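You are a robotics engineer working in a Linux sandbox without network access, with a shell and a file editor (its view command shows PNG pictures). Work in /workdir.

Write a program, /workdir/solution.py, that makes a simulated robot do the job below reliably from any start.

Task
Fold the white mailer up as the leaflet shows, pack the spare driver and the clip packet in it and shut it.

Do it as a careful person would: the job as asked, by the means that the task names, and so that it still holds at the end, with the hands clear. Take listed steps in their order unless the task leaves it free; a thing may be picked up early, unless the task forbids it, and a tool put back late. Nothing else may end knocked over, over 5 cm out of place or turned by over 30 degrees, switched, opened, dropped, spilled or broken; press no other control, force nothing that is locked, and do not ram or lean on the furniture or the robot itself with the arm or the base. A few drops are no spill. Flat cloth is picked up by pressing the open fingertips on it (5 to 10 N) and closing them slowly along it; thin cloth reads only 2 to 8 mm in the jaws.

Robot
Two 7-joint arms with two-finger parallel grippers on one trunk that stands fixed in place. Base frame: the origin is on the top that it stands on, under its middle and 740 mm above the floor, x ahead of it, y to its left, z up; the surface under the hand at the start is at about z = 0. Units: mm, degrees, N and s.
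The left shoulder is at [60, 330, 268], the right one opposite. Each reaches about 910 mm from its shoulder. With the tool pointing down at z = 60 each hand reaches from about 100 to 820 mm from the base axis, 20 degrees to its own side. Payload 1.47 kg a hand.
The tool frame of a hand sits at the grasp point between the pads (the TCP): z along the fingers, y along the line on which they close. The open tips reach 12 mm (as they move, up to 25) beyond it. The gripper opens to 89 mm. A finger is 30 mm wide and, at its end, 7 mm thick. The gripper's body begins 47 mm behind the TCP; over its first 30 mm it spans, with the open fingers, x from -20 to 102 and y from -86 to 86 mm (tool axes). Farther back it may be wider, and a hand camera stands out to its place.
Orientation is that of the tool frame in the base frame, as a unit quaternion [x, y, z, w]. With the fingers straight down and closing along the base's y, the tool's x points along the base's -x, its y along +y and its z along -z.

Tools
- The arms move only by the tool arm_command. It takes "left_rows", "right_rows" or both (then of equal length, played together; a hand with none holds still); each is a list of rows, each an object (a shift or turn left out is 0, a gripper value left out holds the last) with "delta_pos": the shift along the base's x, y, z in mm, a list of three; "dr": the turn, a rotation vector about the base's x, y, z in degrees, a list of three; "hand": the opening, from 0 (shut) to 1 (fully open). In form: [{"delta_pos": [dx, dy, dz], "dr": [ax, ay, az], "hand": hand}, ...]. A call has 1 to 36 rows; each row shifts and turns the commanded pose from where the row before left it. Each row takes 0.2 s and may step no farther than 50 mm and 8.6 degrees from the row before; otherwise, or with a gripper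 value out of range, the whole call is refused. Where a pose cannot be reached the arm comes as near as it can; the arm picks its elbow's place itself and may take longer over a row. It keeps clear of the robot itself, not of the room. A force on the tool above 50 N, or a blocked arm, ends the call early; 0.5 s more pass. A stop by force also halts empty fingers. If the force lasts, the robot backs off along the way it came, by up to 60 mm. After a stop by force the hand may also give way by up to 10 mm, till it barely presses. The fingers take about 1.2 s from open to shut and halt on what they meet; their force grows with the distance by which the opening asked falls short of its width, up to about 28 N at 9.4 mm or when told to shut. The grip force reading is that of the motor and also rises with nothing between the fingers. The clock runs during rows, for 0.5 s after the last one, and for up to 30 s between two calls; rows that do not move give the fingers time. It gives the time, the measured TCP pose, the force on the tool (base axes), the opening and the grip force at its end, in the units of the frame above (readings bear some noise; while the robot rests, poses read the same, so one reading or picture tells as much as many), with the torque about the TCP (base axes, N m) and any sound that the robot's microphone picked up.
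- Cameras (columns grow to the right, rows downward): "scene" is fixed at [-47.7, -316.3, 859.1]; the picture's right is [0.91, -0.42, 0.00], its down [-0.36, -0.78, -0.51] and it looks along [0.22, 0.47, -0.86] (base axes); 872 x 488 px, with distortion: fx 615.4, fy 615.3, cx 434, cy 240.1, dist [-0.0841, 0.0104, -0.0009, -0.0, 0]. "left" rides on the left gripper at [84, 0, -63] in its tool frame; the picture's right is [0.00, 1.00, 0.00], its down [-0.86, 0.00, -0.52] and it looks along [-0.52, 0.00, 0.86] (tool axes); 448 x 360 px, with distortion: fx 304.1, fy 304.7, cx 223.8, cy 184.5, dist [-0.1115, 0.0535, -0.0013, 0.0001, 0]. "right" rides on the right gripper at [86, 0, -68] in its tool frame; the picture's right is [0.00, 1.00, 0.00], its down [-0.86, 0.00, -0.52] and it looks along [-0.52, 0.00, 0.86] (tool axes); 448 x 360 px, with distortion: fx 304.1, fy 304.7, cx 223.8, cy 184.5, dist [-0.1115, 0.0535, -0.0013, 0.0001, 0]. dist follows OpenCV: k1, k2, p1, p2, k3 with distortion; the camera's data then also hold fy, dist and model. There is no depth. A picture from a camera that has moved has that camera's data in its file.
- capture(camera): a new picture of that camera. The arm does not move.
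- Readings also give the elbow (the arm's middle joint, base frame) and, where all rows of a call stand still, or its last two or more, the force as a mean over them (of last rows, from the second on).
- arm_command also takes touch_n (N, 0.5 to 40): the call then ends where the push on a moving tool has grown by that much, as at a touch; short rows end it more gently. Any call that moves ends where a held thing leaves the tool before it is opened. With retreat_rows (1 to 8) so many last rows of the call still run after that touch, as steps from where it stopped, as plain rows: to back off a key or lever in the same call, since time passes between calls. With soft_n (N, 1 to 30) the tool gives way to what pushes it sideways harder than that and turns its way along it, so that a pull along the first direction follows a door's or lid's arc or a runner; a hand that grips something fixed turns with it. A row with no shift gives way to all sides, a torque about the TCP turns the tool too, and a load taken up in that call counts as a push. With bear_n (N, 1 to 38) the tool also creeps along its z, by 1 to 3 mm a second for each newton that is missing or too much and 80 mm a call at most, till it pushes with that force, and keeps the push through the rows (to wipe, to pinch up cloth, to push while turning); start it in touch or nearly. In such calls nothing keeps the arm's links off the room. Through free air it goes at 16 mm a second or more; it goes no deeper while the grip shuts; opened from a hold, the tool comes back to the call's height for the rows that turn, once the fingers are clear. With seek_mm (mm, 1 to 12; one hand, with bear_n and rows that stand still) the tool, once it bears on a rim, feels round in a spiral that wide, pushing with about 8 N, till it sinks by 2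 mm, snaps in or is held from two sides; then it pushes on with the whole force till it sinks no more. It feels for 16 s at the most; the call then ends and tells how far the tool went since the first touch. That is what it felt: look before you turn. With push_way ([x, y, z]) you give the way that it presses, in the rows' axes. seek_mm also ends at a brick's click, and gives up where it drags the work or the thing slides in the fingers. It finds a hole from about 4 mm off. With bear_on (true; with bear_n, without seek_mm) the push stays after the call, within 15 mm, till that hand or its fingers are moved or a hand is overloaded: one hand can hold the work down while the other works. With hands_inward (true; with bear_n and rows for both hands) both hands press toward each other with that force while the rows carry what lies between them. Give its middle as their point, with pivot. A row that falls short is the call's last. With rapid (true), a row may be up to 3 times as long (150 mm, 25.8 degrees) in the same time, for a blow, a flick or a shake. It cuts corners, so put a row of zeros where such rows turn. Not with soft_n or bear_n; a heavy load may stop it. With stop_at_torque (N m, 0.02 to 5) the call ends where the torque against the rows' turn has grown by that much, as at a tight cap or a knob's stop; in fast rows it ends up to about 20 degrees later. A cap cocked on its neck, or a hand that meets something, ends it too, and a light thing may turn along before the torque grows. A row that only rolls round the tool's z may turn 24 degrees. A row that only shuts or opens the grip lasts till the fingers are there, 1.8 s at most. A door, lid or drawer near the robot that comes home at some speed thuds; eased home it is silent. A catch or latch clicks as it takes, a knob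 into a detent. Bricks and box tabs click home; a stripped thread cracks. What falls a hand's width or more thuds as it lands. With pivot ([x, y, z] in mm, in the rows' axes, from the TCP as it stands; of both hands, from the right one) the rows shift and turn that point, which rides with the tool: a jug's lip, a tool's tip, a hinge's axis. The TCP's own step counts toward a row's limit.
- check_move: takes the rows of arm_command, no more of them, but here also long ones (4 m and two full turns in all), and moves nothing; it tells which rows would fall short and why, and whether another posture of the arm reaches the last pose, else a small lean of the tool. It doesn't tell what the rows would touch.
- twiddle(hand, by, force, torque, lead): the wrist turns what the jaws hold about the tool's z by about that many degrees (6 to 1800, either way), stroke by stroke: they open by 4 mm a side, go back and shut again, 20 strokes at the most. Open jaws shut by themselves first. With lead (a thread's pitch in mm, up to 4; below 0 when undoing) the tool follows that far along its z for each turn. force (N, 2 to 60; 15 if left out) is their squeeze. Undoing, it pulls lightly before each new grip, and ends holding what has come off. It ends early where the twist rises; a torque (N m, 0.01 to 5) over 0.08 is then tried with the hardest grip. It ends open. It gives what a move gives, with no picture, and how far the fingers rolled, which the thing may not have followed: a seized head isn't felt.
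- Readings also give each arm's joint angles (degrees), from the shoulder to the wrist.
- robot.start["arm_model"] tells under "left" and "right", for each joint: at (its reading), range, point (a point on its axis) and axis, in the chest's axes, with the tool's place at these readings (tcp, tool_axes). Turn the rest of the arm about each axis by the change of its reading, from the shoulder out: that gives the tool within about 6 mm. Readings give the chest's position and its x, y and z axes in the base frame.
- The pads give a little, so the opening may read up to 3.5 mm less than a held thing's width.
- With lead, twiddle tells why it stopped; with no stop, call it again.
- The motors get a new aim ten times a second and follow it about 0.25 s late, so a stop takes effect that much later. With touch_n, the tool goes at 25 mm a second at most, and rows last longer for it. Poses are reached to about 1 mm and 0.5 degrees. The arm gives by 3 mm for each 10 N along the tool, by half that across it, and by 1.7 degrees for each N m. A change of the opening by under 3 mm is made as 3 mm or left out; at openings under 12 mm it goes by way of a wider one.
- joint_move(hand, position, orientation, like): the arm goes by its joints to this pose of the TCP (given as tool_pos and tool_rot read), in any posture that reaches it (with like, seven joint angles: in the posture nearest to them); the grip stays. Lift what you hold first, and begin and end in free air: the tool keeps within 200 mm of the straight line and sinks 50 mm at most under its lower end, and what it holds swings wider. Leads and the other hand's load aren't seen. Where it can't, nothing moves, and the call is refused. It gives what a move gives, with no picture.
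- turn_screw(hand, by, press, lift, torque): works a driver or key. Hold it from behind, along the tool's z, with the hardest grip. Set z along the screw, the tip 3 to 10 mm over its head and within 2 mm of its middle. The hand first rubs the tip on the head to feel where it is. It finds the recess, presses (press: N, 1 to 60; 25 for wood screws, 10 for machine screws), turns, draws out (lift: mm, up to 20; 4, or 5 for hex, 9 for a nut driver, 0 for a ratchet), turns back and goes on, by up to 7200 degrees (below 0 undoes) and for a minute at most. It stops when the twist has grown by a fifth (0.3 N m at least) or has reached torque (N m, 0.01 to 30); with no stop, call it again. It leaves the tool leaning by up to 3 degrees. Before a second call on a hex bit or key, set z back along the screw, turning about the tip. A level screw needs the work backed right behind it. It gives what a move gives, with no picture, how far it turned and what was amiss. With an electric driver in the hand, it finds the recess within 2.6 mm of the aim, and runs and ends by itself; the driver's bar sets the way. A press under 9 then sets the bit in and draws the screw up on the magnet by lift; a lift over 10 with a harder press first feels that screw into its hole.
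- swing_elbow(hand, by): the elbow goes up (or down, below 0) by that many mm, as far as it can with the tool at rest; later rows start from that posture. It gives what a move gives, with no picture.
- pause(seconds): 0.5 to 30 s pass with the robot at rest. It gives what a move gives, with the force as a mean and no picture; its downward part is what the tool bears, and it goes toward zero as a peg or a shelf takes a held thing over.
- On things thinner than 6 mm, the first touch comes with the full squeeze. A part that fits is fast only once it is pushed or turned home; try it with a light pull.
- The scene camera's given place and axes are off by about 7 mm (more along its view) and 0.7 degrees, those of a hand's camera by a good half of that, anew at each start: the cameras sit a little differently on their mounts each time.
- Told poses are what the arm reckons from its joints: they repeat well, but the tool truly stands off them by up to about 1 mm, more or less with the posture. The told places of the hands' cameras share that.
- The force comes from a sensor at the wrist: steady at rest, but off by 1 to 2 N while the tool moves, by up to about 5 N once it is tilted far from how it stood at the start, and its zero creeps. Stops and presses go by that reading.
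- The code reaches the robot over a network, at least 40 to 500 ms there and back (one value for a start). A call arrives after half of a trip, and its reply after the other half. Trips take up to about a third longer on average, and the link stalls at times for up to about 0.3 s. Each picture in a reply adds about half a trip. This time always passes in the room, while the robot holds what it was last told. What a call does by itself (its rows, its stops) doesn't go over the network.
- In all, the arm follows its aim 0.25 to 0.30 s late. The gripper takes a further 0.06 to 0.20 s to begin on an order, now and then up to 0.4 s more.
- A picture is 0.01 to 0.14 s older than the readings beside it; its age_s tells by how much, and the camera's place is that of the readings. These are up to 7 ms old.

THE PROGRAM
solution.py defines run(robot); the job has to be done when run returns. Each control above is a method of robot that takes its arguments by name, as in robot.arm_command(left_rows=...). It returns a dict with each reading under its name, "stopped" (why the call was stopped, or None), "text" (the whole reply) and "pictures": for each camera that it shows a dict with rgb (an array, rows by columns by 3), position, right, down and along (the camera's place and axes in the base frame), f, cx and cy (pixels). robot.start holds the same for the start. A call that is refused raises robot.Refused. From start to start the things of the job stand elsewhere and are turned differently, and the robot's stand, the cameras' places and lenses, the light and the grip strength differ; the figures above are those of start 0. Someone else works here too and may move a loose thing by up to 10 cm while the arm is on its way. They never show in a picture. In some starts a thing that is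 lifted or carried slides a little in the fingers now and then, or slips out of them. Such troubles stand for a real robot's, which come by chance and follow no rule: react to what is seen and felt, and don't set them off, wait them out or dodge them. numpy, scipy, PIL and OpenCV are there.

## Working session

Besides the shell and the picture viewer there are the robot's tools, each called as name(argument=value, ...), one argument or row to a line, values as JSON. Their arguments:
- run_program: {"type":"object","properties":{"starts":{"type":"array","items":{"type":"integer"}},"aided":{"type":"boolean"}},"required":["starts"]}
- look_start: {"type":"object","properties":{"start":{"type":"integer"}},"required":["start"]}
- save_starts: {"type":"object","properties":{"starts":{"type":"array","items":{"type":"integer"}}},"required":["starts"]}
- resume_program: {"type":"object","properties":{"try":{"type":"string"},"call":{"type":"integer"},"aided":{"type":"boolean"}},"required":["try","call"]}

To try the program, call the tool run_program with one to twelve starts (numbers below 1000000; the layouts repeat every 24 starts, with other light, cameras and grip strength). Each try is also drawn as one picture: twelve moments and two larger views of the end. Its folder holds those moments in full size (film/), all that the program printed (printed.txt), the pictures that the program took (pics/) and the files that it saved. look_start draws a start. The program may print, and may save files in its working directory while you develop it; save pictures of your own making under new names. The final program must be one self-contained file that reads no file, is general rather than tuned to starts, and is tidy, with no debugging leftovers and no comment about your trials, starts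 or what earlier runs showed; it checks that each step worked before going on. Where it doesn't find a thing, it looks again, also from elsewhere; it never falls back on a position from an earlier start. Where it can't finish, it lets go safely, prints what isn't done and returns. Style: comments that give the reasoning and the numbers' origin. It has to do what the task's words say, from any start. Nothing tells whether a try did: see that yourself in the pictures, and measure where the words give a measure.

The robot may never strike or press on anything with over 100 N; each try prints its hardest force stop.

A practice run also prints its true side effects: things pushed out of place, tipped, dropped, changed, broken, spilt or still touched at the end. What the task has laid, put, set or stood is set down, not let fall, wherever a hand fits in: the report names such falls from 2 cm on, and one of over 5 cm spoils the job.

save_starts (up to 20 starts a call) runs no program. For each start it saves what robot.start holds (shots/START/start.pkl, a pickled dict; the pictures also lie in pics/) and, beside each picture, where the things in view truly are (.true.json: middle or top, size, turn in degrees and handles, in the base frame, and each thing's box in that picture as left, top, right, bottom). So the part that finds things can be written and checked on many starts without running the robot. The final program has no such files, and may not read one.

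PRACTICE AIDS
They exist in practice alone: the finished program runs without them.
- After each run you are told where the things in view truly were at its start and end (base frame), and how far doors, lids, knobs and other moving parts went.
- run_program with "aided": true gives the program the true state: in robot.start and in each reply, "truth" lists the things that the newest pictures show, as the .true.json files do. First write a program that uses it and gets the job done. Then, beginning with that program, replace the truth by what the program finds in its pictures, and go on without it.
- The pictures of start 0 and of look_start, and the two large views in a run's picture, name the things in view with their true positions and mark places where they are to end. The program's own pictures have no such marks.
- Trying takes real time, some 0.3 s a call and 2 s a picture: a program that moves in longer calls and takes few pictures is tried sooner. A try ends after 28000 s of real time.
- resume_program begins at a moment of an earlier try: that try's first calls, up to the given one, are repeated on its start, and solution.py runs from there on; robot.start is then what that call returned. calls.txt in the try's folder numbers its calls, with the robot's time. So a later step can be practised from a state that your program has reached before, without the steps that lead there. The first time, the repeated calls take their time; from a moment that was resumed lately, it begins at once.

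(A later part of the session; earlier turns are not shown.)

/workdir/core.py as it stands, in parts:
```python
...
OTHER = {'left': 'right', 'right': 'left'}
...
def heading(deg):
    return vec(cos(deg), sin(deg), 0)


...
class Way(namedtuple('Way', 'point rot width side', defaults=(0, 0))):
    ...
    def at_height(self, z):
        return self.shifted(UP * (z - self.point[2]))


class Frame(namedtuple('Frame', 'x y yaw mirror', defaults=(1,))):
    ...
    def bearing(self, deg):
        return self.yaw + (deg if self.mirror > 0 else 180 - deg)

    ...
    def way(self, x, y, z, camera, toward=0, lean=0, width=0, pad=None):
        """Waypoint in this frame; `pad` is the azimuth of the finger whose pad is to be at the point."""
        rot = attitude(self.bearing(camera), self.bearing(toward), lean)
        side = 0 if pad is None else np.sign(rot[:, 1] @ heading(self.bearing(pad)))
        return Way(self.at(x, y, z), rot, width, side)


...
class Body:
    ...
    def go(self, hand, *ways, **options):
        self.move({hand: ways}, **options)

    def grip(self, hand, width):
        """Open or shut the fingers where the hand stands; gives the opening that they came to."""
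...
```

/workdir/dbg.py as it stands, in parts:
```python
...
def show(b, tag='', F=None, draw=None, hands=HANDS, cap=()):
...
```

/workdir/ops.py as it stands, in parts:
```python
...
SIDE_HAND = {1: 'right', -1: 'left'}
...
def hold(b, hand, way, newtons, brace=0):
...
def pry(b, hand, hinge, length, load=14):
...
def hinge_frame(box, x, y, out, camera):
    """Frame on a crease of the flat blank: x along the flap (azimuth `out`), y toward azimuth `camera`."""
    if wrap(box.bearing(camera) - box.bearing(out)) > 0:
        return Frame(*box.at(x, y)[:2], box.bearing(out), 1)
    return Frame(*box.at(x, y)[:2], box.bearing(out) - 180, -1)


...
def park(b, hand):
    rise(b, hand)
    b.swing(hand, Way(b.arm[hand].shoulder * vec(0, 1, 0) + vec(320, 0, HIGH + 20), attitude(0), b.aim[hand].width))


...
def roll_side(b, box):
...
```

```bash
cd /workdir && cat ops.py && cat dbg.py && cat e11.py && cat e8.py && cat t.py && cat mk.sh
```

```text
# ------------------------------------------------------------------ folding

CARD = 3.0
HALF_LENGTH, HALF_WIDTH = 83.3, 49.0
WALL, LID, TUCK = 63.0, 94.7, 55.0
EAR_X, WING_X = 80.0, 72.0
SIDE_FOLD, SIDE_END = 146.6, 216.0
HIGH = 255
SIDE_HAND = {1: 'right', -1: 'left'}


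def travel(b, hand, way, *more, high=HIGH):
    rise(b, hand, high)
    if abs(b.aim[hand].width - way.width) > 1:
        b.grip(hand, way.width)
    above = way.at_height(max(high, way.point[2]))
    b.swing(hand, above, way.at_height((above.point[2] + way.point[2]) / 2), way, *more)
    b.go(hand, way, speed=200)


def rise(b, hand, high=HIGH):
    if b.aim[hand].point[2] < high - 15:
        b.go(hand, b.aim[hand].at_height(high), speed=220)


def over(way, z):
    """The waypoint raised so that the lowest corner of its fingers is at height z."""
    drop = abs(way.rot[2, 0]) * 15 + abs(way.rot[2, 1]) * (way.width / 2 + 6.5)
    return way.by(0).at_height(z + drop)


def hold(b, hand, way, newtons, brace=0):
    travel(b, hand, over(way, CARD + 8))
    free = b.force(hand)
    b.go(hand, b.aim[hand].shifted(-UP * 10), speed=50)
    if not b.push(hand, -UP, newtons * 0.8, 30, free):
        raise Trouble('found no table under the holding hand')
    b.press(hand, brace - UP * newtons, free)


def flap_way(hinge, out, z, lean=7, width=40):
    return hinge.way(out, 0, z, 90, 0, lean, width, pad=0)


def edge_way(hinge, out, z):
    return hinge.way(out + 6.5, 0, z, 90, 180, 1.5)


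def pry(b, hand, hinge, length, load=14):
    inward = -heading(hinge.bearing(0))
    travel(b, hand, edge_way(hinge, length + 8, 10))
    free = b.force(hand)
    b.go(hand, edge_way(hinge, length + 8, 1), speed=40)
    b.push(hand, -UP, 2.5, 8, free); show(b, 'table')
    pad = lambda: hinge.local(b.measured(hand).point) - vec(6.5, 0, 0)
    table = pad()[2]
    b.go(hand, edge_way(hinge, length + 8, table + 0.1), edge_way(hinge, length - 1, table + 0.1), speed=30); show(b, 'in')
    if not b.push(hand, inward, load * 0.45, 12, free):
        raise Trouble('edge not felt')
    show(b, 'edge')
    if b.press(hand, inward * load - UP, free) @ inward < load * 0.6:
        raise Trouble('flap slipped')
    show(b, f'loaded {table:.1f} {pad()} {hinge.local(b.aim[hand].point)}')
    x, y, z = hinge.local(b.aim[hand].point) - vec(6.5, 0, 0)
    crease = pad()[0] - length
    across = heading(hinge.bearing(90)) * y
    b.go(hand, *[edge_way(hinge, crease + (x - crease) * cos(a), z + (x - crease) * sin(a)).shifted(across) for a in range(10, 61, 10)], speed=60)
    held = np.linalg.norm(b.force(hand) - free) > load * 0.25
    show(b, f'pried {crease:.1f}', draw={})
    b.go(hand, edge_way(hinge, crease + length * 0.75, length * 0.8), edge_way(hinge, crease + length + 8, length * 0.6), speed=60)
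    if not held:
        raise Trouble('flap slipped')
    return Frame(*hinge.at(crease, 0)[:2], hinge.yaw, hinge.mirror)


def take_flap(b, hand, hinge, length):
    b.go(hand, flap_way(hinge, length + 2, 9), flap_way(hinge, length * cos(20), 10),
         flap_way(hinge, length * cos(48), length * 0.52), flap_way(hinge, 12, length - 27, 0, 24), speed=60)
    return 1.5 < b.grip(hand, 0) < 6


def hinge_frame(box, x, y, out, camera):
    """Frame on a crease of the flat blank: x along the flap (azimuth `out`), y toward azimuth `camera`."""
    if wrap(box.bearing(camera) - box.bearing(out)) > 0:
        return Frame(*box.at(x, y)[:2], box.bearing(out), 1)
    return Frame(*box.at(x, y)[:2], box.bearing(out) - 180, -1)


def carried(way, old, new):
    """Where a hand that holds the mailer has to be for it to go from one place to another."""
    old, new = old.side(1), new.side(1)
    return way._replace(point=new.place(old.local(way.point)), rot=turn(UP * (new.yaw - old.yaw)) @ way.rot)


def raise_back(b, box, work):
    hand, helper = SIDE_HAND[-box.mirror], SIDE_HAND[box.mirror]
    hold(b, helper, box.way(66, -12, 0, 0, 20, 5), 20)
    show(b, 'hold', draw={})
    flat = b.aim[hand]
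    arc = lambda a: flat.shifted((WALL + LID) * (heading(box.bearing(90)) * (cos(a) - 1) + UP * sin(a)))
    b.go(hand, *map(arc, range(8, 89, 8)), speed=120)
    show(b, 'up', draw={})
    b.wait(2)
    b.go(hand, *map(arc, range(80, 55, -8)), speed=120)
    b.go(helper, b.aim[helper].at_height(60), box.way(110, -12, 160, 0))
    show(b, 'back')
    b.go(hand, carried(b.aim[hand], box, work), speed=80)
    show(b, 'moved', draw={})
    return carried(flat, box, work)


def pin_side(b, box):
    hold(b, SIDE_HAND[box.mirror], box.way(170, -5, 0, 0, 90, 0, 60), 30)


def crease_back(b, box, flat):
    hand = SIDE_HAND[-box.mirror]
    def arc(a):
        hinge = flat.point - UP * 28 + (WALL + LID) * (heading(box.bearing(90)) * (cos(a) - 1) + UP * sin(a))
        lean = turn(heading(box.yaw) * max(0, a - 104) * 0.5)
        return flat._replace(point=hinge + lean @ UP * 28 - heading(box.bearing(90)) * max(0, a - 90) * 0.1, rot=lean @ flat.rot)
    b.go(hand, *map(arc, range(64, 121, 8)), speed=120)
    for a in (128, 136, 141):
        b.go(hand, arc(a)); show(b, a)
    b.wait(20); show(b, 'held', draw={})
    b.go(hand, *map(arc, range(136, 79, -8)), speed=120); show(b, 'returned')
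    b.grip(hand, 60); b.go(hand, b.aim[hand].at_height(HIGH)); show(b, 'opened')


def park(b, hand):
    rise(b, hand)
    b.swing(hand, Way(b.arm[hand].shoulder * vec(0, 1, 0) + vec(320, 0, HIGH + 20), attitude(0), b.aim[hand].width))


def pry_front(b, box):
    hand, helper = SIDE_HAND[-box.mirror], SIDE_HAND[box.mirror]
    hinge = hinge_frame(box, -32, -HALF_WIDTH, -90, 180)
    park(b, hand)
    hold(b, helper, box.way(-30, 6, 0, 5, 30, 16), 28, heading(box.bearing(-90)) * 6)
    show(b, 'hold', draw={})
    hinge = pry(b, hand, hinge, WALL)
    show(b, 'let go', draw={})


def crease_front(b, box):
    hand = SIDE_HAND[-box.mirror]
    at = lambda y, z: box.way(-32, y, z, 180)
    b.go(hand, at(-128, 80), at(-128, 10), at(-118, 14), at(-100, 28), at(-60, 40), speed=90)
    sweep = [at(-HALF_WIDTH - 42 * cos(a) - 7, 3 + 42 * sin(a)) for a in range(90, 143, 13)]
    b.go(hand, *sweep, speed=60)
    b.wait(5)
    show(b, 'pressed', draw={})
    b.go(hand, *sweep[::-1], at(-85, 42), at(-85, 80), speed=60)
    show(b, 'released')


def fold_ears(b, box):
    hand = SIDE_HAND[box.mirror]
    pin_side(b, box.side(-box.mirror))
    at = lambda x, y, z=21, lean=0, width=0: box.way(x, y, z, 0, 90, lean, width, pad=90)
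    front = [at(160, -92, 16), at(128, -92, 16), at(128, -46, 16), at(116, -30, 18), at(96, -20), at(70, -16), at(46, -20)]
    hook = [over(box.way(x, y, 0, 0, 0, lean, 84, pad=90), 6)
            for x, y, lean in ((155, 20, 20), (155, 80, 20), (129, 80, 20), (127, 38, 20), (108, 16, 5), (150, 16, 5))]
    back = [at(x, y, 21, 10) for x, y in ((142, 0), (142, 38), (122, 33), (108, 25), (94, 21), (70, 19), (46, 24))]
    travel(b, hand, *front, *hook, *back)
    b.go(hand, *front, speed=70); show(b, 'front ear', draw={}, cap=['scene']); b.wait(3)
    b.go(hand, at(70, -14), at(104, -16), at(150, -16), speed=70); show(b, 'released')
    b.go(hand, *hook, speed=70); show(b, 'back ear', draw=dict(az=20))
    b.go(hand, *back, speed=70); show(b, 'more', draw={}, cap=['scene']); b.wait(3)
    b.go(hand, at(70, 16, 21, 6), at(104, 16), at(150, 16), speed=70)
    show(b, 'ears', cap=['scene', hand], draw={})


def roll_side(b, box):
    hand = SIDE_HAND[box.mirror]
    park(b, hand)
    hold(b, OTHER[hand], box.way(-45, 0, 0, 180, 150, 8), 22, heading(box.bearing(0)) * 3)
    pry(b, hand, hinge_frame(box, 150, 0, 0, -90), 66, 6); show(b, 'let go', draw=dict(az=-90))
    at = lambda x, z, width=0, lean=0: box.way(x, -6, z, -90, 0, lean, width, pad=180)
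    for p in ((226, 6), (205, 16), (165, 50), (120, 85), (80, 98, 30, 5), (50, 88, 56, 12), (42, 68, 50, 12), (48, 48, 40, 8), (60, 32, 26, 3), (68, 26, 18, 0)):
        b.go(hand, at(*p), speed=80); show(b, p, draw=dict(az=-90), hands=[hand])
    b.go(hand, box.way(80, -6, 26, -90, width=14)); b.grip(hand, 0); show(b, 'squeezed', draw=dict(az=-90), cap=['scene', hand])
    b.grip(hand, 40); show(b, 'open'); b.go(hand, b.aim[hand].at_height(110)); show(b, 'up', cap=['scene', hand])


# ---- development helpers
import time as _time
_T0 = _time.time()
TRUTH = {}
np.set_printoptions(precision=1, suppress=True, linewidth=200)


class Spy:
    def __init__(s, robot):
        s.robot = robot; s.start = robot.start; s.Refused = robot.Refused; s.sim = type(robot).__name__ == 'Sim'; TRUTH.clear(); s.note(robot.start); s.calls = 0
    def note(s, r):
        s.fresh = set()
        for t in r.get('truth', []):
            n = t['name'].replace('white mailer ', ''); TRUTH[n] = t; s.fresh.add(n)
        return r
    def __getattr__(s, name):
        def call(**kw):
            r = s.note(getattr(s.robot, name)(**kw)); s.calls += 1
            extra = [l[:170] for l in r.get('text', '').split('\n') if l and not l.startswith(('time', 'left_', 'right_', 'chest', 'left joints', 'right joints'))]
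            if extra and name != 'capture': print('   !', *extra)
            return r
        return call


def true_frame(name='white mailer'):
    t = TRUTH[name]
    return Frame(t['centre'][0], t['centre'][1], t['yaw'])


def show(b, tag='', F=None, draw=None, hands=HANDS, cap=()):
    F = F or true_frame(); m = TRUTH['white mailer']; spy = b.robot
    f = lambda v, d=0: '(' + ' '.join(f'{x:.{d}f}' for x in v) + ')'
    print(f"{tag} [#{spy.calls} {b.reading['time']:.0f}s/{_time.time()-_T0:.0f}] box({m['centre'][0]:.0f} {m['centre'][1]:.0f} {m['yaw']:.0f}{' t%d' % m['tilt'] if m['tilt'] else ''})",
          *[f"{''.join(x[0] for x in n.split())}={t['now']:.0f}" + ('' if n in spy.fresh else '?') for n, t in sorted(TRUTH.items()) if abs(t.get('now', 0)) > 1.6],
          *[f"{h[0].upper()}{f(F.local(b.measured(h).point))}f{f(F.local(b.force(h) + F.at(0, 0)), 1)}w{b.width(h):.0f}" for h in hands if b.measured(h).point[2] < 230])
    if spy.sim:
        print('      ', spy.robot.report())
        if draw is not None: spy.robot.draw(tag, **draw)
    else:
        for c in cap: spy.capture(camera=c)
SETUP=dict(k=0,box=(304,0,-93),items=[(203,370,0),(270,-450,0)],angles={'bw':(63,136),'fw':(65,128),'rbe':(87,150),'rfe':(84,147)})
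def run(robot):
    b=Body(Spy(robot)); 
    roll_side(b,true_frame())
SETUP=dict(k=0,box=(297,0,-90),items=[(203,370,0),(270,-450,0)],angles={'bw':(80,136)})
def run(robot):
    b=Body(Spy(robot)); B=Frame(297,2,-90)
    pry_front(b,B)
    pin_side(b,B); crease_front(b,true_frame()); show(b,'',cap=['scene']); rise(b,'left'); rise(b,'right')
    fold_ears(b,true_frame()); fold_ears(b,true_frame().side(-1)); rise(b,'left'); rise(b,'right'); show(b,'',cap=['scene'])
import sys,sim,traceback
exec(open('core.py').read()); exec(compile(open('ops.py').read(),'ops.py','exec')); exec(open('dbg.py').read()); ARGS=sys.argv[2:]; exec(compile(open(sys.argv[1]).read(),sys.argv[1],'exec'))
S=sim.Sim(**SETUP)
try: run(S)
except Trouble as e: print('TROUBLE',e,S.report(),S.q,[f.lineno for f in traceback.extract_tb(e.__traceback__)]); S.draw('trouble')
S.save()
#!/bin/bash
cat core.py ops.py dbg.py "$@" > solution.py
```

```bash
cd /workdir && cat sim.py && cat mont.py
```

```text
"""Design model: MuJoCo card + compliant floating hands + kinematic arms, with the robot's API."""
import mujoco, pickle, json, glob, sys, time
from core import *
np.set_printoptions(precision=1,suppress=True,linewidth=200)
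def rect(x0,x1,y0,y1): return [(x0,y0),(x1,y0),(x1,y1),(x0,y1)]
# name,parent,hinge point,axis,width,polys
PAN=[('base',None,None,None,0,[rect(-83,83,-47.5,47.5)]),
 ('front wall','base',(0,-49),(-1,0,0),160,[rect(-79.7,79.7,-112,-49.3)]),
 ('back wall','base',(0,49),(1,0,0),160,[rect(-79.7,79.7,49.3,111.7)]),
 ('lid','back wall',(0,112),(1,0,0),144,[rect(-71.7,71.7,112.3,206.4)]),
 ('tuck flap','lid',(0,206.7),(1,0,0),136,[[(-68,207),(68,207),(68,242),(62,256),(48,262),(-48,262),(-62,256),(-68,242)]])]
for n,s in(('right',1),('left',-1)):
    f=lambda P:[(s*x,y) for x,y in P]; ax=(0,-s,0); ear=[(80.3,56),(90,52.2),(120,52.2),(123.5,55),(123.5,93.5),(100,108),(80.3,109.5)]
    PAN+=[(n+' back ear','back wall',(80*s,0),ax,58,[f(ear)]),(n+' front ear','front wall',(80*s,0),ax,58,[f([(x,-y) for x,y in ear])]),
      (n+' lid wing','lid',(72*s,0),ax,85,[f([(72.3,114),(104,128),(126,154),(126,180),(72.3,199)])]),
      (n+' outer wall','base',(83.3*s,0),ax,100,[f(rect(83.6,146.3,-50.5,50.5))]),
      (n+' wall top',n+' outer wall',(146.6*s,0),ax,100,[f(rect(146.9,152.9,-47,47))]),
      (n+' inner wall',n+' wall top',(153.2*s,0),ax,92,[f([(153.5,-46),(213.3,-43),(213.3,43),(153.5,46)]),f(rect(212,214.6,-9,9))])]
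def layout(k):
    T={}
    for f in glob.glob(f'shots/{k}/pics/*.true.json'):
        for t in json.load(open(f))['things']: T[t['name']]=t
    return T
def hand_xml(h):
    fing=''
    for s in(1,-1):
        g=lambda n,x,y0,y1,s0,s1:f'<geom name="{h}.{n}{s}" type="box" size="{x/1e3} {(y1-y0)/2e3} {(s1-s0)/2e3}" pos="0 {s*(y0+y1)/2e3} {-(s0+s1)/2e3}" mass=".03" contype="{2 if h=="left" else 4}" conaffinity="{5 if h=="left" else 3}"/>'
        fing+=f'<body gravcomp="1"><joint name="{h}y{s}" type="slide" axis="0 {s} 0" stiffness="6000" damping="60"/><joint name="{h}z{s}" type="slide" axis="0 0 1" stiffness="30000" damping="150"/>'+g('pad',15,0,2,.1,40).replace('mass','friction="1" mass')+g('finger',16,1,6.5,0,41)+g('rib',8,6.5,12.5,8.5,41)+f'<geom name="{h}.slant{s}" type="mesh" mesh="slant{s}" mass=".02" contype="{2 if h=="left" else 4}" conaffinity="{5 if h=="left" else 3}"/>'+g('knuckle',6,20,49,55,72)+g('link',15,6,16,42,72)+'</body>'
    c=f'contype="{2 if h=="left" else 4}" conaffinity="{5 if h=="left" else 3}" mass="0"'
    return f'''<body name="{h}" gravcomp="1"><inertial pos="0 0 0" mass="1" diaginertia=".005 .005 .005"/>'''+''.join(f'<joint name="{h}{i}" type="slide" axis="{a}" stiffness="2800" damping="100"/>' for i,a in enumerate(('1 0 0','0 1 0','0 0 1')))+f'''<joint name="{h}r" type="ball" stiffness="60" damping="1.1"/>
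<geom name="{h}.body" type="mesh" mesh="body" {c}/><geom name="{h}.wrist" type="mesh" mesh="wrist" {c}/><geom name="{h}.camera" type="box" size=".015 .021 .015" pos=".093 0 -.082" euler="0 -31 0" {c}/><geom name="{h}.bracket" type="box" size=".04 .015 .003" pos=".068 0 -.114" euler="0 -31 0" {c}/><geom name="{h}.block" type="box" size=".015 .014 .021" pos="-.043 0 -.109" {c}/>{fing}</body>'''
def build(box,items):
    mesh=lambda n,V:f'<mesh name="{n}" vertex="{" ".join("%.5f"%(x/1e3) for v in V for x in v)}"/>'
    A=[mesh('body',[(x*a,y*b,z) for a,b,z in((22,50,-45),(32,50,-100),(36,42,-135)) for x in(1,-1) for y in(1,-1)]),mesh('wrist',[(40*cos(a),40*sin(a),z) for a in range(0,360,36) for z in(-125,-280)])]
    A+=[mesh(f'slant{s}',[(x,s*y,-z) for x in(8,-8) for y,z in((6,38),(12.5,38),(32,56),(32,61),(6,50))]) for s in(1,-1)]
    def body(p):
        n,par,hp,ax,w,polys=p; x=f'<body name="{n}"'
        x+=f' pos="{box[0]/1e3} {box[1]/1e3} 0" euler="0 0 {box[2]}"><freejoint/>' if par is None else f'><joint name="{n}" pos="{hp[0]/1e3} {hp[1]/1e3} .0015" axis="{ax[0]} {ax[1]} 0" range="{LO} {100 if "top" in n or "inner" in n else 180}" armature="5e-5" damping="{w*4e-5}" solreffriction=".004 1" solimpfriction=".99 .999 .001" solreflimit=".004 1"/>'
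        for i,P in enumerate(polys):
            A.append(mesh(f'{n}{i}',[(a,b,z) for a,b in P for z in(0,3)])); x+=f'<geom name="{n}{"" if i==0 else " tab"}" type="mesh" mesh="{n}{i}" density="170"/>'
        return x+''.join(body(q) for q in PAN if q[1]==n)+'</body>'
    B=body(PAN[0])+''.join(f'<body name="{n}" pos="{p[0]/1e3} {p[1]/1e3} {s[2]/2e3}" euler="0 0 {p[2]}"><freejoint/><geom name="{n}" type="box" size="{s[0]/2e3} {s[1]/2e3} {s[2]/2e3}" mass=".04"/></body>' for n,(p,s) in items.items())
    return f'''<mujoco><option timestep=".002" cone="elliptic" impratio="30" integrator="implicitfast"><flag multiccd="enable" midphase="disable"/></option><default><geom friction=".48" solref=".005 1" solimp=".99 .999 .001"/></default>
<asset>{"".join(A)}</asset><worldbody><geom name="table" type="plane" size="1 1 1"/>{B}{hand_xml("left")}{hand_xml("right")}</worldbody><contact>{"".join(f'<exclude body1="{a} {e} ear" body2="{o}"/>' for a in HANDS for e in ("front","back") for o in ("base",))*EXCL}</contact></mujoco>'''
LO=-60; EXCL=0
ab=lambda n:''.join(x[0] for x in n.split())
class Refused(Exception): pass
class Sim:
    Refused=Refused; model=True
    def __init__(s,k=0,box=None,angles={},items=None):
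        s.start=pickle.load(open(f'shots/{k}/start.pkl','rb')); T=s.T=layout(k); g=lambda n,d:(*T[n]['centre'][:2],T[n]['yaw']) if n in T else d
        s.leaf=Frame(*g('leaflet',(500,-250,-90)))
        s.items={'spare driver':(g('spare driver',(250,500,0)),(74,36,22)),'clip packet':(g('clip packet',(250,-500,0)),(62,42,17))}
        for n,p in zip(list(s.items),items or []): s.items[n]=(p,s.items[n][1])
        s.m=m=mujoco.MjModel.from_xml_string(build(box or g('white mailer',0),s.items)); s.d=d=mujoco.MjData(m)
        s.arm={h:Arm(s.start['arm_model'][h],np.array(s.start['chest position'])) for h in HANDS}
        s.q={h:np.array(s.start[h+'_joint angles']) for h in HANDS}
        s.cmd={h:[np.array(s.start[h+'_tool_pos']),Rotation.from_quat(s.start[h+'_tool_rot']).as_matrix(),89.] for h in HANDS}; s.wm={h:89. for h in HANDS}
        s.hn=[p[0] for p in PAN[1:]]; s.hj=np.array([m.joint(n).id for n in s.hn]); s.hq=m.jnt_qposadr[s.hj]; s.hd=m.jnt_dofadr[s.hj]; s.hw=np.array([p[4] for p in PAN[1:]])
        s.peak=np.zeros(len(s.hn)); s.rest=np.zeros(len(s.hn)); s.latched=set(); s.br=np.full(len(s.hn),200.)
        for i,n in enumerate(s.hn):
            if ab(n) in angles: a,p=angles[ab(n)]; d.qpos[s.hq[i]]=np.radians(a); s.peak[i]=p; s.rest[i]=.6*p
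        for n,p in zip(s.items,items or []): d.qpos[m.jnt_qposadr[m.body(n).jntadr[0]]+2]+=.003
        s.hadr={h:m.jnt_qposadr[m.joint(h+'0').id] for h in HANDS}
        for h in HANDS: s.drive(h,*s.cmd[h]); a=s.hadr[h]; d.qpos[a:a+11]=m.qpos_spring[a:a+11]
        s.gn=[m.geom(i).name for i in range(m.ngeom)]; s.touch={}; s.warn={}; s.shots=[]
        s.run(.1); s.start={**s.start,**s.reply()}
    def width(s,h): a=s.hadr[h]; return 1e3*(s.d.qpos[a+7]+s.d.qpos[a+9])
    def drive(s,h,p,R,w):
        a=s.hadr[h]; q=np.zeros(4); mujoco.mju_mat2Quat(q,R.ravel())
        if w<=0: w=-7
        s.wm[h]+=np.clip(w-s.wm[h],-1.5,1.5); wm=s.wm[h]=max(s.wm[h],s.width(h)-9.4)
        if s.width(h)<1.5 and s.d.time>0: wm=max(wm,0)
        t=fingertip(max(wm,0))[2]/1e3
        for g in(1,-1): s.m.geom(f'{h}.knuckle{g}').pos[1:]=g*(.0345-max(wm,0)*.085e-3),-.0635+.0244-t
        s.m.qpos_spring[a:a+11]=[*(p/1e3),*q,wm/2e3,t,wm/2e3,t]
    def tick(s):
        m,d=s.m,s.d; a=np.degrees(d.qpos[s.hq]); s.peak=np.maximum(s.peak,a)
        s.rest=np.maximum(s.rest,np.where(a>10,.46*a,-99)); s.rest+=np.maximum(0,np.where(a>10,.61*a,-99)-s.rest)*.02/2.5; s.rest=np.minimum(s.rest,a+48)
        M=s.hw*np.interp(s.peak,[20,45],[1.1e-3,.8e-3]); k=M/np.radians(20+.54*np.maximum(s.peak,20))
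        s.br=np.clip(s.br,a-2.06,a+2.06); ref=np.radians(s.rest-10+5*s.br)/6; k=k*6; fr=0
        for n,sg in(('right',1),('left',-1)):
            i=[s.hn.index(n+x) for x in(' outer wall',' wall top',' inner wall')]
            if abs(a[i[0]]-90)<12 and a[i[1]]+a[i[2]]>177.5: s.latched.add(n)
            if n in s.latched: k[i]=4; ref[i]=np.pi/2
        m.jnt_stiffness[s.hj]=k; m.qpos_spring[s.hq]=ref; m.dof_frictionloss[s.hd]=fr
        mujoco.mj_step(m,d,10); F={}
        for g,adr in zip(d.contact.geom,d.contact.efc_address):
            n=s.gn[g[0]],s.gn[g[1]]
            if adr<0 or (n[0]=='table' and '.' not in n[1]): continue
            n='~'.join(sorted(x[0].upper()+x[x.index('.'):].rstrip('-1') if '.' in x else ab(x) for x in n)); F[n]=F.get(n,0)+d.efc_force[adr]
        for n,f in F.items(): s.touch[n]=max(s.touch.get(n,0),f)
    def run(s,t,old=None):
        N=round(t/.02); tw={h:turn_between(old[h][1],s.cmd[h][1]) for h in HANDS} if old else 0
        for i in range(1,N+1):
            for h in HANDS:
                p,R,w=s.cmd[h]
                if old: p=old[h][0]+(p-old[h][0])*i/N; R=turn(tw[h]*i/N)@old[h][1]
                s.drive(h,p,R,w)
            s.tick()
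    def force(s,h): a=s.hadr[h]; return 2800*(s.d.qpos[a:a+3]-s.m.qpos_spring[a:a+3])
    def pose(s,h): b=s.d.body(h); return b.xpos*1e3,b.xmat.reshape(3,3).copy()
    def note(s,n,v,lim):
        if v<lim: s.warn[n]=min(s.warn.get(n,1e9),v)
    def check(s):
        B={h:s.arm[h].balls(s.q[h],max(0,s.cmd[h][2])) for h in HANDS}
        s.note('arms',gap(B['left'],B['right']),10)
        for h in HANDS:
            p,ax,t,R=s.arm[h].forward(s.q[h]); s.note(h+' sing',100*np.linalg.svd(np.c_[np.cross(ax,t-p)/300,ax])[1][-1],14); s.note(h+' limit',np.min(np.abs(s.q[h][:,None]-s.arm[h].limits)),6)
            s.note(h+' column',gap(B[h][:4],B[h][14:]),10); s.note(h+' pole',gap(np.array([[0,0,z,55. if z<130 else 22] for z in range(0,700,30)]),B[h]),15)
            L=s.leaf.local(B[h][:,:3]); e=np.maximum(np.abs(L[:,0])-210,0); t=np.clip(((L[:,1]+96)*193+L[:,2]*265)/(193**2+265**2),0,1)
            s.note(h+' leaflet',np.min(np.sqrt(e**2+(L[:,1]+96-193*t)**2+(L[:,2]-265*t)**2)-B[h][:,3]),10)
    def reply(s,text='',stopped=None):
        r={'text':text,'stopped':stopped,'time':s.d.time}
        for h in HANDS:
            p,R=s.pose(h); r.update({h+'_tool_pos':p.tolist(),h+'_tool_rot':Rotation.from_matrix(R).as_quat().tolist(),h+'_contact_force':s.force(h).tolist(),h+'_grip_width':s.width(h),h+'_joint angles':s.q[h].round(1).tolist(),h+'_grip_force':3*(s.width(h)-s.wm[h]),h+'_torque':[0,0,0]})
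        T=[{'name':'white mailer '+n,'now':np.degrees(s.d.qpos[a])} for n,a in zip(s.hn,s.hq)]
        for n in('base',*s.items):
            p,R=s.pose(n); T.append({'name':'white mailer' if n=='base' else n,'centre':p.round(0).tolist(),'yaw':round(azimuth(R[:,0])),'tilt':round(np.degrees(np.arccos(min(1,R[2,2]))))})
        r['truth']=T+[{'name':'leaflet','centre':[s.leaf.x,s.leaf.y,133],'yaw':s.leaf.yaw}]; return r
    def arm_command(s,left_rows=None,right_rows=None,**kw):
        rows={h:r for h,r in(('left',left_rows),('right',right_rows)) if r}; text=''; stopped=None
        for i in range(len(next(iter(rows.values())))):
            old={h:list(s.cmd[h]) for h in HANDS}; t=.2
            for h,R in rows.items():
                r=R[i]; dp=np.array(r.get('delta_pos',[0,0,0.])); dr=np.array(r.get('dr',[0,0,0.]))
                if np.linalg.norm(dp)>50 or np.linalg.norm(dr)>8.6: raise Refused('row too long')
                p,Q,w=s.cmd[h]; s.cmd[h]=[p+dp,turn(dr)@Q,89*r['hand'] if 'hand' in r else w]
                if list(r)==['hand']: t=.2+abs(w-s.cmd[h][2])/70
                p,Q,w=s.cmd[h]; q=s.arm[h].solve(Way(p+Q@fingertip(0),Q),s.q[h])
                if q is None: text=h+' out of reach'; s.cmd[h]=old[h]
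                else: s.q[h]=q
            s.run(t,old); s.check()
            if text: break
        s.run(.4)
        if max(np.linalg.norm(s.force(h)) for h in HANDS)>50: text=stopped=f'stopped in row {i+1}: force'
        if text:
            for h in HANDS: s.cmd[h][:2]=s.pose(h)
        return s.reply(text,stopped)
    def pause(s,seconds): s.run(seconds); return s.reply()
    def joint_move(s,hand,position,orientation,like=None):
        R=Rotation.from_quat(orientation).as_matrix(); q0=s.q[hand]; q1=np.array(like)
        for t in np.arange(1,9)/8:
            old={h:list(s.cmd[h]) for h in HANDS}; s.q[hand]=q0+(q1-q0)*t
            s.cmd[hand][:2]=s.arm[hand].forward(s.q[hand])[2:] if t<1 else (np.array(position),R); s.run(.1,old); s.check()
        s.run(.3); return s.reply()
    def capture(s,camera): return {'pictures':{camera:None},'truth':s.reply()['truth']}
    def report(s):
        t=' '.join(f'{n}:{f:.0f}' if f>2 else f'{n}:{f:.1f}' for n,f in sorted(s.touch.items()) if f>.05)+''.join(f' !{n}={v:.0f}' for n,v in s.warn.items()); s.touch={}; s.warn={}; return t
    def draw(s,tag,az=-50,el=25,size=370,span=330,at=(0,0,70)):
        from scipy.spatial import ConvexHull
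        m,d=s.m,s.d; c,M=s.pose('base'); az+=azimuth(M[:,0]); c=c+turn(UP*azimuth(M[:,0]))@vec(*at)
        n=heading(az)*cos(el)+UP*sin(el); r=heading(az+90); V=np.array([r,-np.cross(n,r),n])
        im=np.full((size,size,3),(70,100,130),np.uint8); Z=np.full((size,size),-1e9); yy,xx=np.mgrid[:size,:size]; ID=np.zeros((size,size),int)
        for g in range(1,m.ngeom):
            if m.geom_type[g]==6: P=np.array(list(itertools.product((1,-1),repeat=3)))*m.geom_size[g]
            else: i=m.geom_dataid[g]; P=m.mesh_vert[m.mesh_vertadr[i]:][:m.mesh_vertnum[i]]
            P=((P@d.geom_xmat[g].reshape(3,3).T+d.geom_xpos[g])*1e3-c)@V.T*size/span+size/2; H=ConvexHull(P); nm=s.gn[g]
            col=vec(200,120,90) if nm.startswith('left.') else vec(90,90,200) if nm.startswith('right.') else vec(90,200,90) if nm in s.items else vec(170,250,250) if 'ear' in nm or 'wing' in nm else vec(250,250,250)
            for f,e in zip(H.simplices,H.equations):
                if e[2]<.02: continue
                k=np.zeros((size,size),np.uint8); cv2.fillConvexPoly(k,(P[f,:2]*8).astype(np.int32),1,shift=3); k=np.nonzero(k)
                z=np.clip(-(e[0]*k[1]+e[1]*k[0]+e[3])/e[2],P[f,2].min(),P[f,2].max()); o=z>Z[k]; k=(k[0][o],k[1][o]); Z[k]=z[o]; ID[k]=g
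                im[k]=col*(.55+.45*abs(e[:3]@vec(.4,-.7,.59)))
        im[1:,1:][(ID[1:,1:]!=ID[:-1,1:])|(ID[1:,1:]!=ID[1:,:-1])]//=2
        cv2.putText(im,str(tag),(4,16),0,.5,(0,255,255),1); s.shots.append(im)
    def save(s):
        I=s.shots
        if I: I=I+[I[0]*0]*(-len(I)%4 if len(I)>4 else 0); cv2.imwrite('pics/s.png',np.vstack([np.hstack(I[i:i+4]) for i in range(0,len(I),4)]))
import sys,glob,cv2,numpy as np,os
# mont.py [run] [skip] [scale] : montage of the pictures the program took
run=sys.argv[1] if len(sys.argv)>1 and sys.argv[1]!='-' else sorted(glob.glob('runs/*'),key=os.path.getmtime)[-1]
if not os.path.isdir(run): run=glob.glob(f'runs/{run}*')[0]
sel=sys.argv[2] if len(sys.argv)>2 else ':'
H=int(sys.argv[3]) if len(sys.argv)>3 else 400
fs=[f for f in sorted(glob.glob(run+'/pics/*.png')) if '/000_' not in f]
fs=eval('fs['+sel+']') if ':' in sel else [fs[int(i)] for i in sel.split(',')]
ims=[]
for f in fs:
    im=cv2.imread(f); im=cv2.resize(im,None,fx=H/im.shape[0],fy=H/im.shape[0],interpolation=cv2.INTER_CUBIC if H>im.shape[0] else cv2.INTER_AREA)
    cv2.putText(im,os.path.basename(f)[:-4],(5,18),0,.6,(0,255,255),2); ims.append(im)
W=1500; rows=[[]]
for im in ims:
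    if rows[-1] and sum(i.shape[1] for i in rows[-1])+im.shape[1]>W: rows.append([])
    rows[-1].append(im)
rows=[np.hstack(r) for r in rows]; W=max(r.shape[1] for r in rows)
cv2.imwrite('pics/m.png',np.vstack([np.pad(r,((0,0),(0,W-r.shape[1]),(0,0))) for r in rows])); print(run,len(fs))
```

View /workdir/start0/pics/000_scene.png

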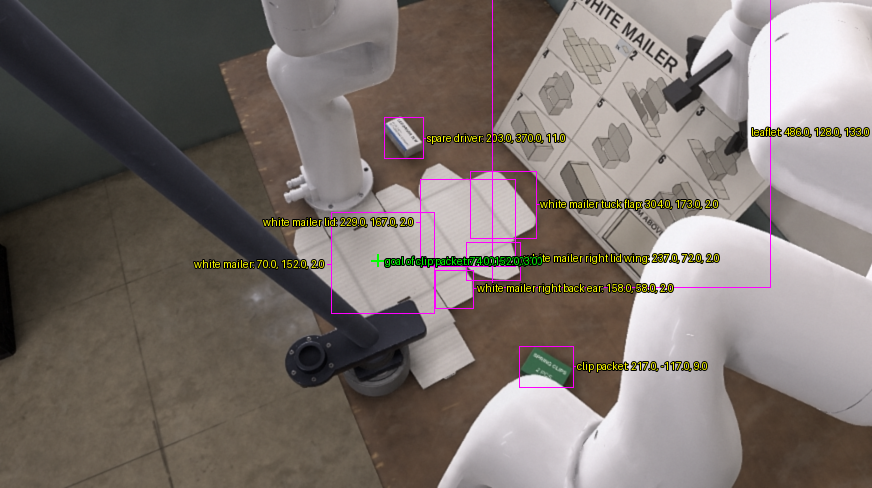

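```bash
cd /workdir && ls runs | tail -8 && ls runs/028*/ runs/028*/pics && tail -12 runs/028*/calls.txt | cut -c1-160 && python3 mont.py 028 -3: 400
```

```text
021_start24
022_start24
023_start24
024_start24
025_start24
026_start24
027_start24
028_start24
runs/028_start24/:
calls.txt
film
film.png
pics
printed.txt
solution.py

runs/028_start24/pics:
124_scene.json
124_scene.png
142_scene.json
142_scene.png
148_scene.json
148_scene.png
151_scene.json
151_scene.png
152_right.json
152_right.png
124 231.0 s joint_move
125 233.1 s arm_command
126 233.9 s arm_command
127 234.7 s arm_command
128 235.5 s arm_command
129 236.3 s arm_command
130 237.1 s arm_command
131 238.5 s arm_command
132 240.3 s arm_command
133 241.9 s arm_command
134 243.2 s joint_move
135 245.2 s arm_command
runs/028_start24 3
```

View /workdir/pics/m.png

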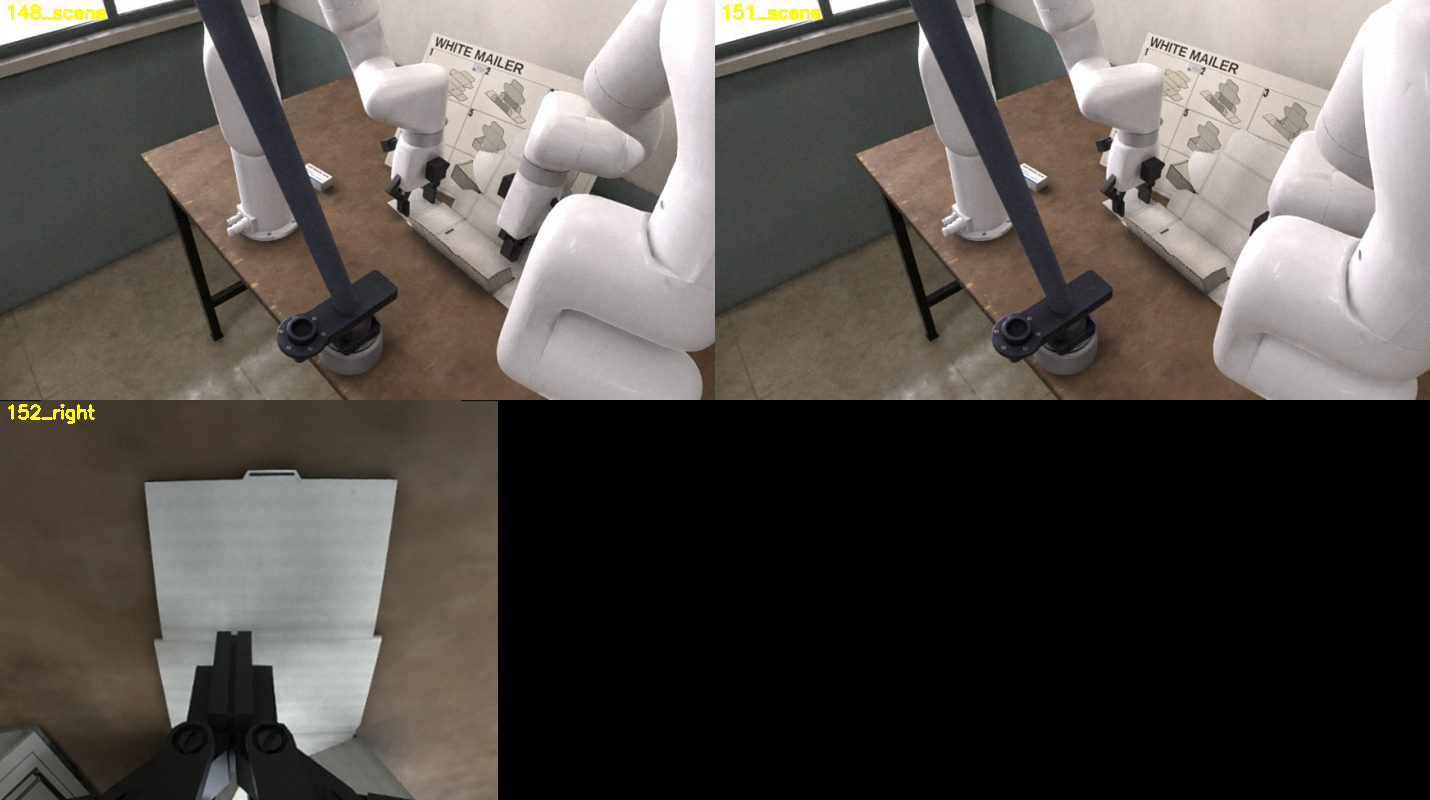

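```bash
cd /workdir && cat runs/028*/printed.txt | cut -c1-200 | tail -24; time python3 t.py e11.py | cut -c1-220
```

```text
   ! stops so far: 1, the hardest at 50 N stopped in row 6 (left hand): the force on the tool passed its limit at 50 N (the readings are from after the stop); the commanded pose is now the measured on
Traceback (most recent call last):
  File "solution.py", line 562, in run
    fold_ears(b,true_frame()); fold_ears(b,true_frame().side(-1)); rise(b,'left'); rise(b,'right'); show(b,'',cap=['scene'])
                               ~~~~~~~~~^^^^^^^^^^^^^^^^^^^^^^^^^
  File "solution.py", line 508, in fold_ears
    travel(b, hand, *front, *hook, *back)
    ~~~~~~^^^^^^^^^^^^^^^^^^^^^^^^^^^^^^^
  File "solution.py", line 361, in travel
    b.go(hand, way, speed=200)
    ~~~~^^^^^^^^^^^^^^^^^^^^^^
  File "solution.py", line 289, in go
    self.move({hand: ways}, **options)
    ~~~~~~~~~^^^^^^^^^^^^^^^^^^^^^^^^^
  File "solution.py", line 247, in move
    self.play({h: p[1:] for h, p in poses.items()}, options)
    ~~~~~~~~~^^^^^^^^^^^^^^^^^^^^^^^^^^^^^^^^^^^^^^^^^^^^^^^
  File "solution.py", line 273, in play
    raise Trouble(self.reading['stopped'] or 'a pose is out of reach')
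<run_path>.Trouble: stopped in row 6 (left hand): the force on the tool passed its limit at 50 N (the readings are from after the stop); the commanded pose is now the measured one
table [#13 15s/1] box(304 -0 -93) bw=65 fw=67 rbe=88 rfe=85 L(-45 0 5)f(-1.8 0.1 21.2)w0 R(230 -0 0)f(-0.0 -0.0 2.9)w0
       L.finger~b:21 R.finger~t:4
in [#14 16s/1] box(304 -0 -93) bw=65 fw=67 rbe=88 rfe=85 L(-45 0 5)f(-1.8 0.1 21.2)w0 R(221 -0 0)f(-0.0 -0.0 0.1)w0
       L.finger~b:21 R.finger~t:4
edge [#16 17s/1] box(304 -0 -93) bw=65 fw=67 rbe=88 rfe=85 L(-45 0 5)f(-1.7 0.1 21.2)w0 R(221 -0 0)f(3.2 -0.0 0.1)w0
       L.finger~b:21 R.finger~riwt:3 R.finger~t:0.1
loaded 0.0 [63.9  0.   0.1] [68.6  0.  -0.2] [#17 17s/1] box(304 -0 -93) bw=65 fw=67 rbe=88 rfe=85 L(-45 0 5)f(-1.7 0.1 21.2)w0 R(220 -0 0)f(4.9 -0.0 0.8)w0
       L.finger~b:21 R.finger~riwt:5 R.finger~t:1.0
pried -2.1 [#18 19s/1] box(304 0 -93) bw=65 fw=67 rbe=88 rfe=85 riw=47 rwt=14 L(-45 0 5)f(-1.8 0.1 21.2)w0 R(188 0 57)f(3.8 0.0 4.6)w0
       L.finger~b:21 R.finger~riwt:10
let go [#19 20s/2] box(304 -0 -93) bw=65 fw=67 rbe=88 rfe=85 riw=23 rwt=8 L(-45 0 5)f(-1.7 0.1 21.2)w0 R(228 0 40)f(-0.0 0.0 -0.0)w0
       L.finger~b:21 R.finger~riwt:5
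(226, 6) [#20 21s/2] box(304 -0 -93) bw=65 fw=67 rbe=88 rfe=85 riw=23 rwt=8 R(226 -6 6)f(0.0 -0.0 0.0)w0
       L.finger~b:21
(205, 16) [#21 22s/2] box(304 -0 -93) bw=65 fw=67 rbe=88 rfe=85 riw=40 rwt=10 R(206 -6 16)f(2.1 -0.1 0.9)w0
       L.finger~b:21 R.rib~riwt:4
(165, 50) [#22 23s/3] box(304 -0 -93) bw=65 fw=67 rbe=88 rfe=85 riw=70 row=9 rwt=11 R(166 -6 50)f(1.6 0.1 0.4)w0
       L.finger~b:22 R.rib~riw:1.7 R.rib~riwt:2
(120, 85) [#23 25s/3] box(304 -0 -93) bw=65 fw=67 rbe=88 rfe=85 riw=40 row=8 rwt=7 R(120 -6 85)f(0.0 0.0 -0.0)w0
       L.finger~b:24 R.finger~riw:3 R.rib~riw:2 R.rib~riwt:1.6
(80, 98, 30, 5) [#24 26s/3] box(304 -0 -93) bw=65 fw=67 rbe=88 rfe=85 riw=40 row=8 rwt=7 R(95 -6 97)f(0.0 0.0 -0.0)w30
       L.finger~b:23
(50, 88, 56, 12) [#25 27s/3] box(304 -0 -93) bw=65 fw=67 rbe=88 rfe=85 riw=40 row=8 rwt=7 R(77 -6 82)f(0.0 -0.0 -0.0)w56
       L.finger~b:22
(42, 68, 50, 12) [#26 28s/4] box(304 -0 -93) bw=65 fw=67 rbe=88 rfe=85 riw=40 row=8 rwt=7 R(66 -6 63)f(0.0 -0.0 -0.0)w50
       L.finger~b:22
(48, 48, 40, 8) [#27 29s/4] box(304 -0 -93) bw=65 fw=67 rbe=88 rfe=85 riw=40 row=8 rwt=7 R(68 -6 45)f(0.0 -0.0 0.0)w40
       L.finger~b:22
(60, 32, 26, 3) [#28 29s/4] box(304 -0 -93) bw=65 fw=67 rbe=88 rfe=85 riw=40 row=8 rwt=7 R(73 -6 31)f(-0.0 -0.0 -0.0)w26
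       L.finger~b:22 R.pad~rfe:0.4
(68, 26, 18, 0) [#29 30s/4] box(304 -0 -93) bw=65 fw=67 rbe=88 rfe=85 riw=40 row=8 rwt=7 R(77 -6 26)f(-0.0 0.0 -0.0)w18
       L.finger~b:22 R.pad~rfe:0.5
squeezed [#31 31s/4] box(304 -0 -93) bw=65 fw=67 rbe=88 rfe=90 riw=40 row=8 rwt=7 L(-44 0 5)f(-0.8 0.1 21.2)w0 R(80 -6 26)f(0.4 0.0 -0.3)w3
       L.finger~b:22 R.pad~rfe:57
open [#32 33s/5] box(304 -0 -93) bw=65 fw=67 rbe=88 rfe=86 riw=40 row=8 rwt=7 L(-44 0 5)f(-0.8 0.1 21.2)w0 R(80 -6 27)f(-0.0 0.0 0.0)w40
       L.finger~b:22 R.pad~rfe:48
up [#33 34s/5] box(304 -0 -93) bw=65 fw=67 rbe=88 rfe=86 riw=40 row=8 rwt=7 L(-44 0 5)f(-0.7 0.1 21.2)w0 R(80 -6 110)f(-0.0 0.0 -0.0)w40
       L.finger~b:22
real	0m5.344s
user	0m5.453s
sys	0m0.068s
```

```bash
cd /workdir && python3 - <<'E'
s=open('ops.py').read()
i=s.index('def roll_side')
s=s[:i]+'''def roll_side(b, box):
    hand = SIDE_HAND[box.mirror]
    park(b, hand)
    hold(b, OTHER[hand], box.way(-45, 0, 0, 180, 150, 10), 22, heading(box.bearing(0)) * 3)
    pry(b, hand, hinge_frame(box, 150, 0, 0, -90), 66, 6); show(b, 'let go')
    at = lambda x, z, width=0, lean=0: box.way(x, -4, z, -90, 0, lean, width, pad=180)
    for ps in (((226, 6), (214, 12), (205, 32), (187, 56)), ((154, 79), (122, 92, 20)), ((88, 97, 40, 5), (54, 90, 56, 12)), ((42, 78, 56, 12), (38, 64, 54, 12)), ((43, 45, 46, 8),), ((57, 32, 30, 3),), ((68, 26, 18, 0),)):
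        b.go(hand, *[at(*p) for p in ps], speed=80); show(b, ps[-1], draw=dict(az=-90), hands=[hand])
    b.go(hand, box.way(80, -4, 26, -90, width=14)); b.grip(hand, 0); show(b, 'squeezed', draw=dict(az=-90), cap=['scene', hand])
    b.grip(hand, 40); show(b, 'open'); b.go(hand, b.aim[hand].at_height(110)); show(b, 'up', cap=['scene', hand])
'''
open('ops.py','w').write(s)
E
python3 t.py e11.py | cut -c1-220 | tail -22
```

```text
let go [#19 20s/2] box(304 -0 -93) bw=65 fw=67 rbe=88 rfe=85 riw=23 rwt=8 L(-45 0 5)f(-1.7 0.1 21.2)w0 R(228 0 40)f(-0.0 0.0 -0.0)w0
       L.finger~b:21 R.finger~riwt:6
(187, 56) [#20 22s/2] box(304 -0 -93) bw=65 fw=67 rbe=88 rfe=85 riw=51 row=7 rwt=11 R(187 -4 56)f(1.3 -0.1 0.1)w0
       L.finger~b:22 R.rib~riwt:4
(122, 92, 20) [#21 24s/2] box(304 -0 -93) bw=65 fw=67 rbe=88 rfe=85 riw=31 rwt=7 R(132 -4 92)f(0.0 0.0 -0.0)w20
       L.finger~b:22 R.finger~riwt:2 R.rib~riwt:1.4
(54, 90, 56, 12) [#22 26s/2] box(304 -0 -93) bw=65 fw=67 rbe=88 rfe=85 riw=31 rwt=7 R(81 -4 84)f(0.0 -0.0 -0.0)w56
       L.finger~b:21
(38, 64, 54, 12) [#23 27s/2] box(304 -0 -93) bw=65 fw=67 rbe=88 rfe=85 riw=31 rwt=7 R(64 -4 58)f(0.0 0.0 0.0)w54
       L.finger~b:21
(43, 45, 46, 8) [#24 27s/3] box(304 -0 -93) bw=65 fw=67 rbe=88 rfe=85 riw=31 rwt=7 R(66 -4 42)f(0.0 -0.0 0.0)w46
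       L.finger~b:21
(57, 32, 30, 3) [#25 28s/3] box(304 -0 -93) bw=65 fw=67 rbe=88 rfe=85 riw=31 rwt=7 R(72 -4 31)f(-0.0 0.0 0.0)w30
       L.finger~b:21
(68, 26, 18, 0) [#26 29s/3] box(304 -0 -93) bw=65 fw=67 rbe=88 rfe=85 riw=31 rwt=7 R(77 -4 26)f(-0.0 0.0 0.0)w18
       L.finger~b:21 R.pad~rfe:0.2
squeezed [#28 30s/4] box(304 -0 -93) bw=65 fw=66 rbe=88 rfe=90 riw=31 rwt=7 L(-44 0 5)f(-1.0 0.1 21.2)w0 R(80 -4 26)f(0.2 -0.0 -0.3)w3
       L.finger~b:21 R.pad~rfe:56
open [#29 32s/4] box(304 -0 -93) bw=65 fw=67 rbe=88 rfe=86 riw=31 rwt=7 L(-44 0 5)f(-0.9 0.1 21.2)w0 R(80 -4 27)f(-0.0 -0.0 0.0)w40
       L.finger~b:21 R.pad~rfe:48
up [#30 33s/4] box(304 -0 -93) bw=65 fw=67 rbe=88 rfe=86 riw=31 rwt=7 L(-44 0 5)f(-0.9 0.1 21.2)w0 R(80 -4 110)f(-0.0 -0.0 -0.0)w40
       L.finger~b:21
```

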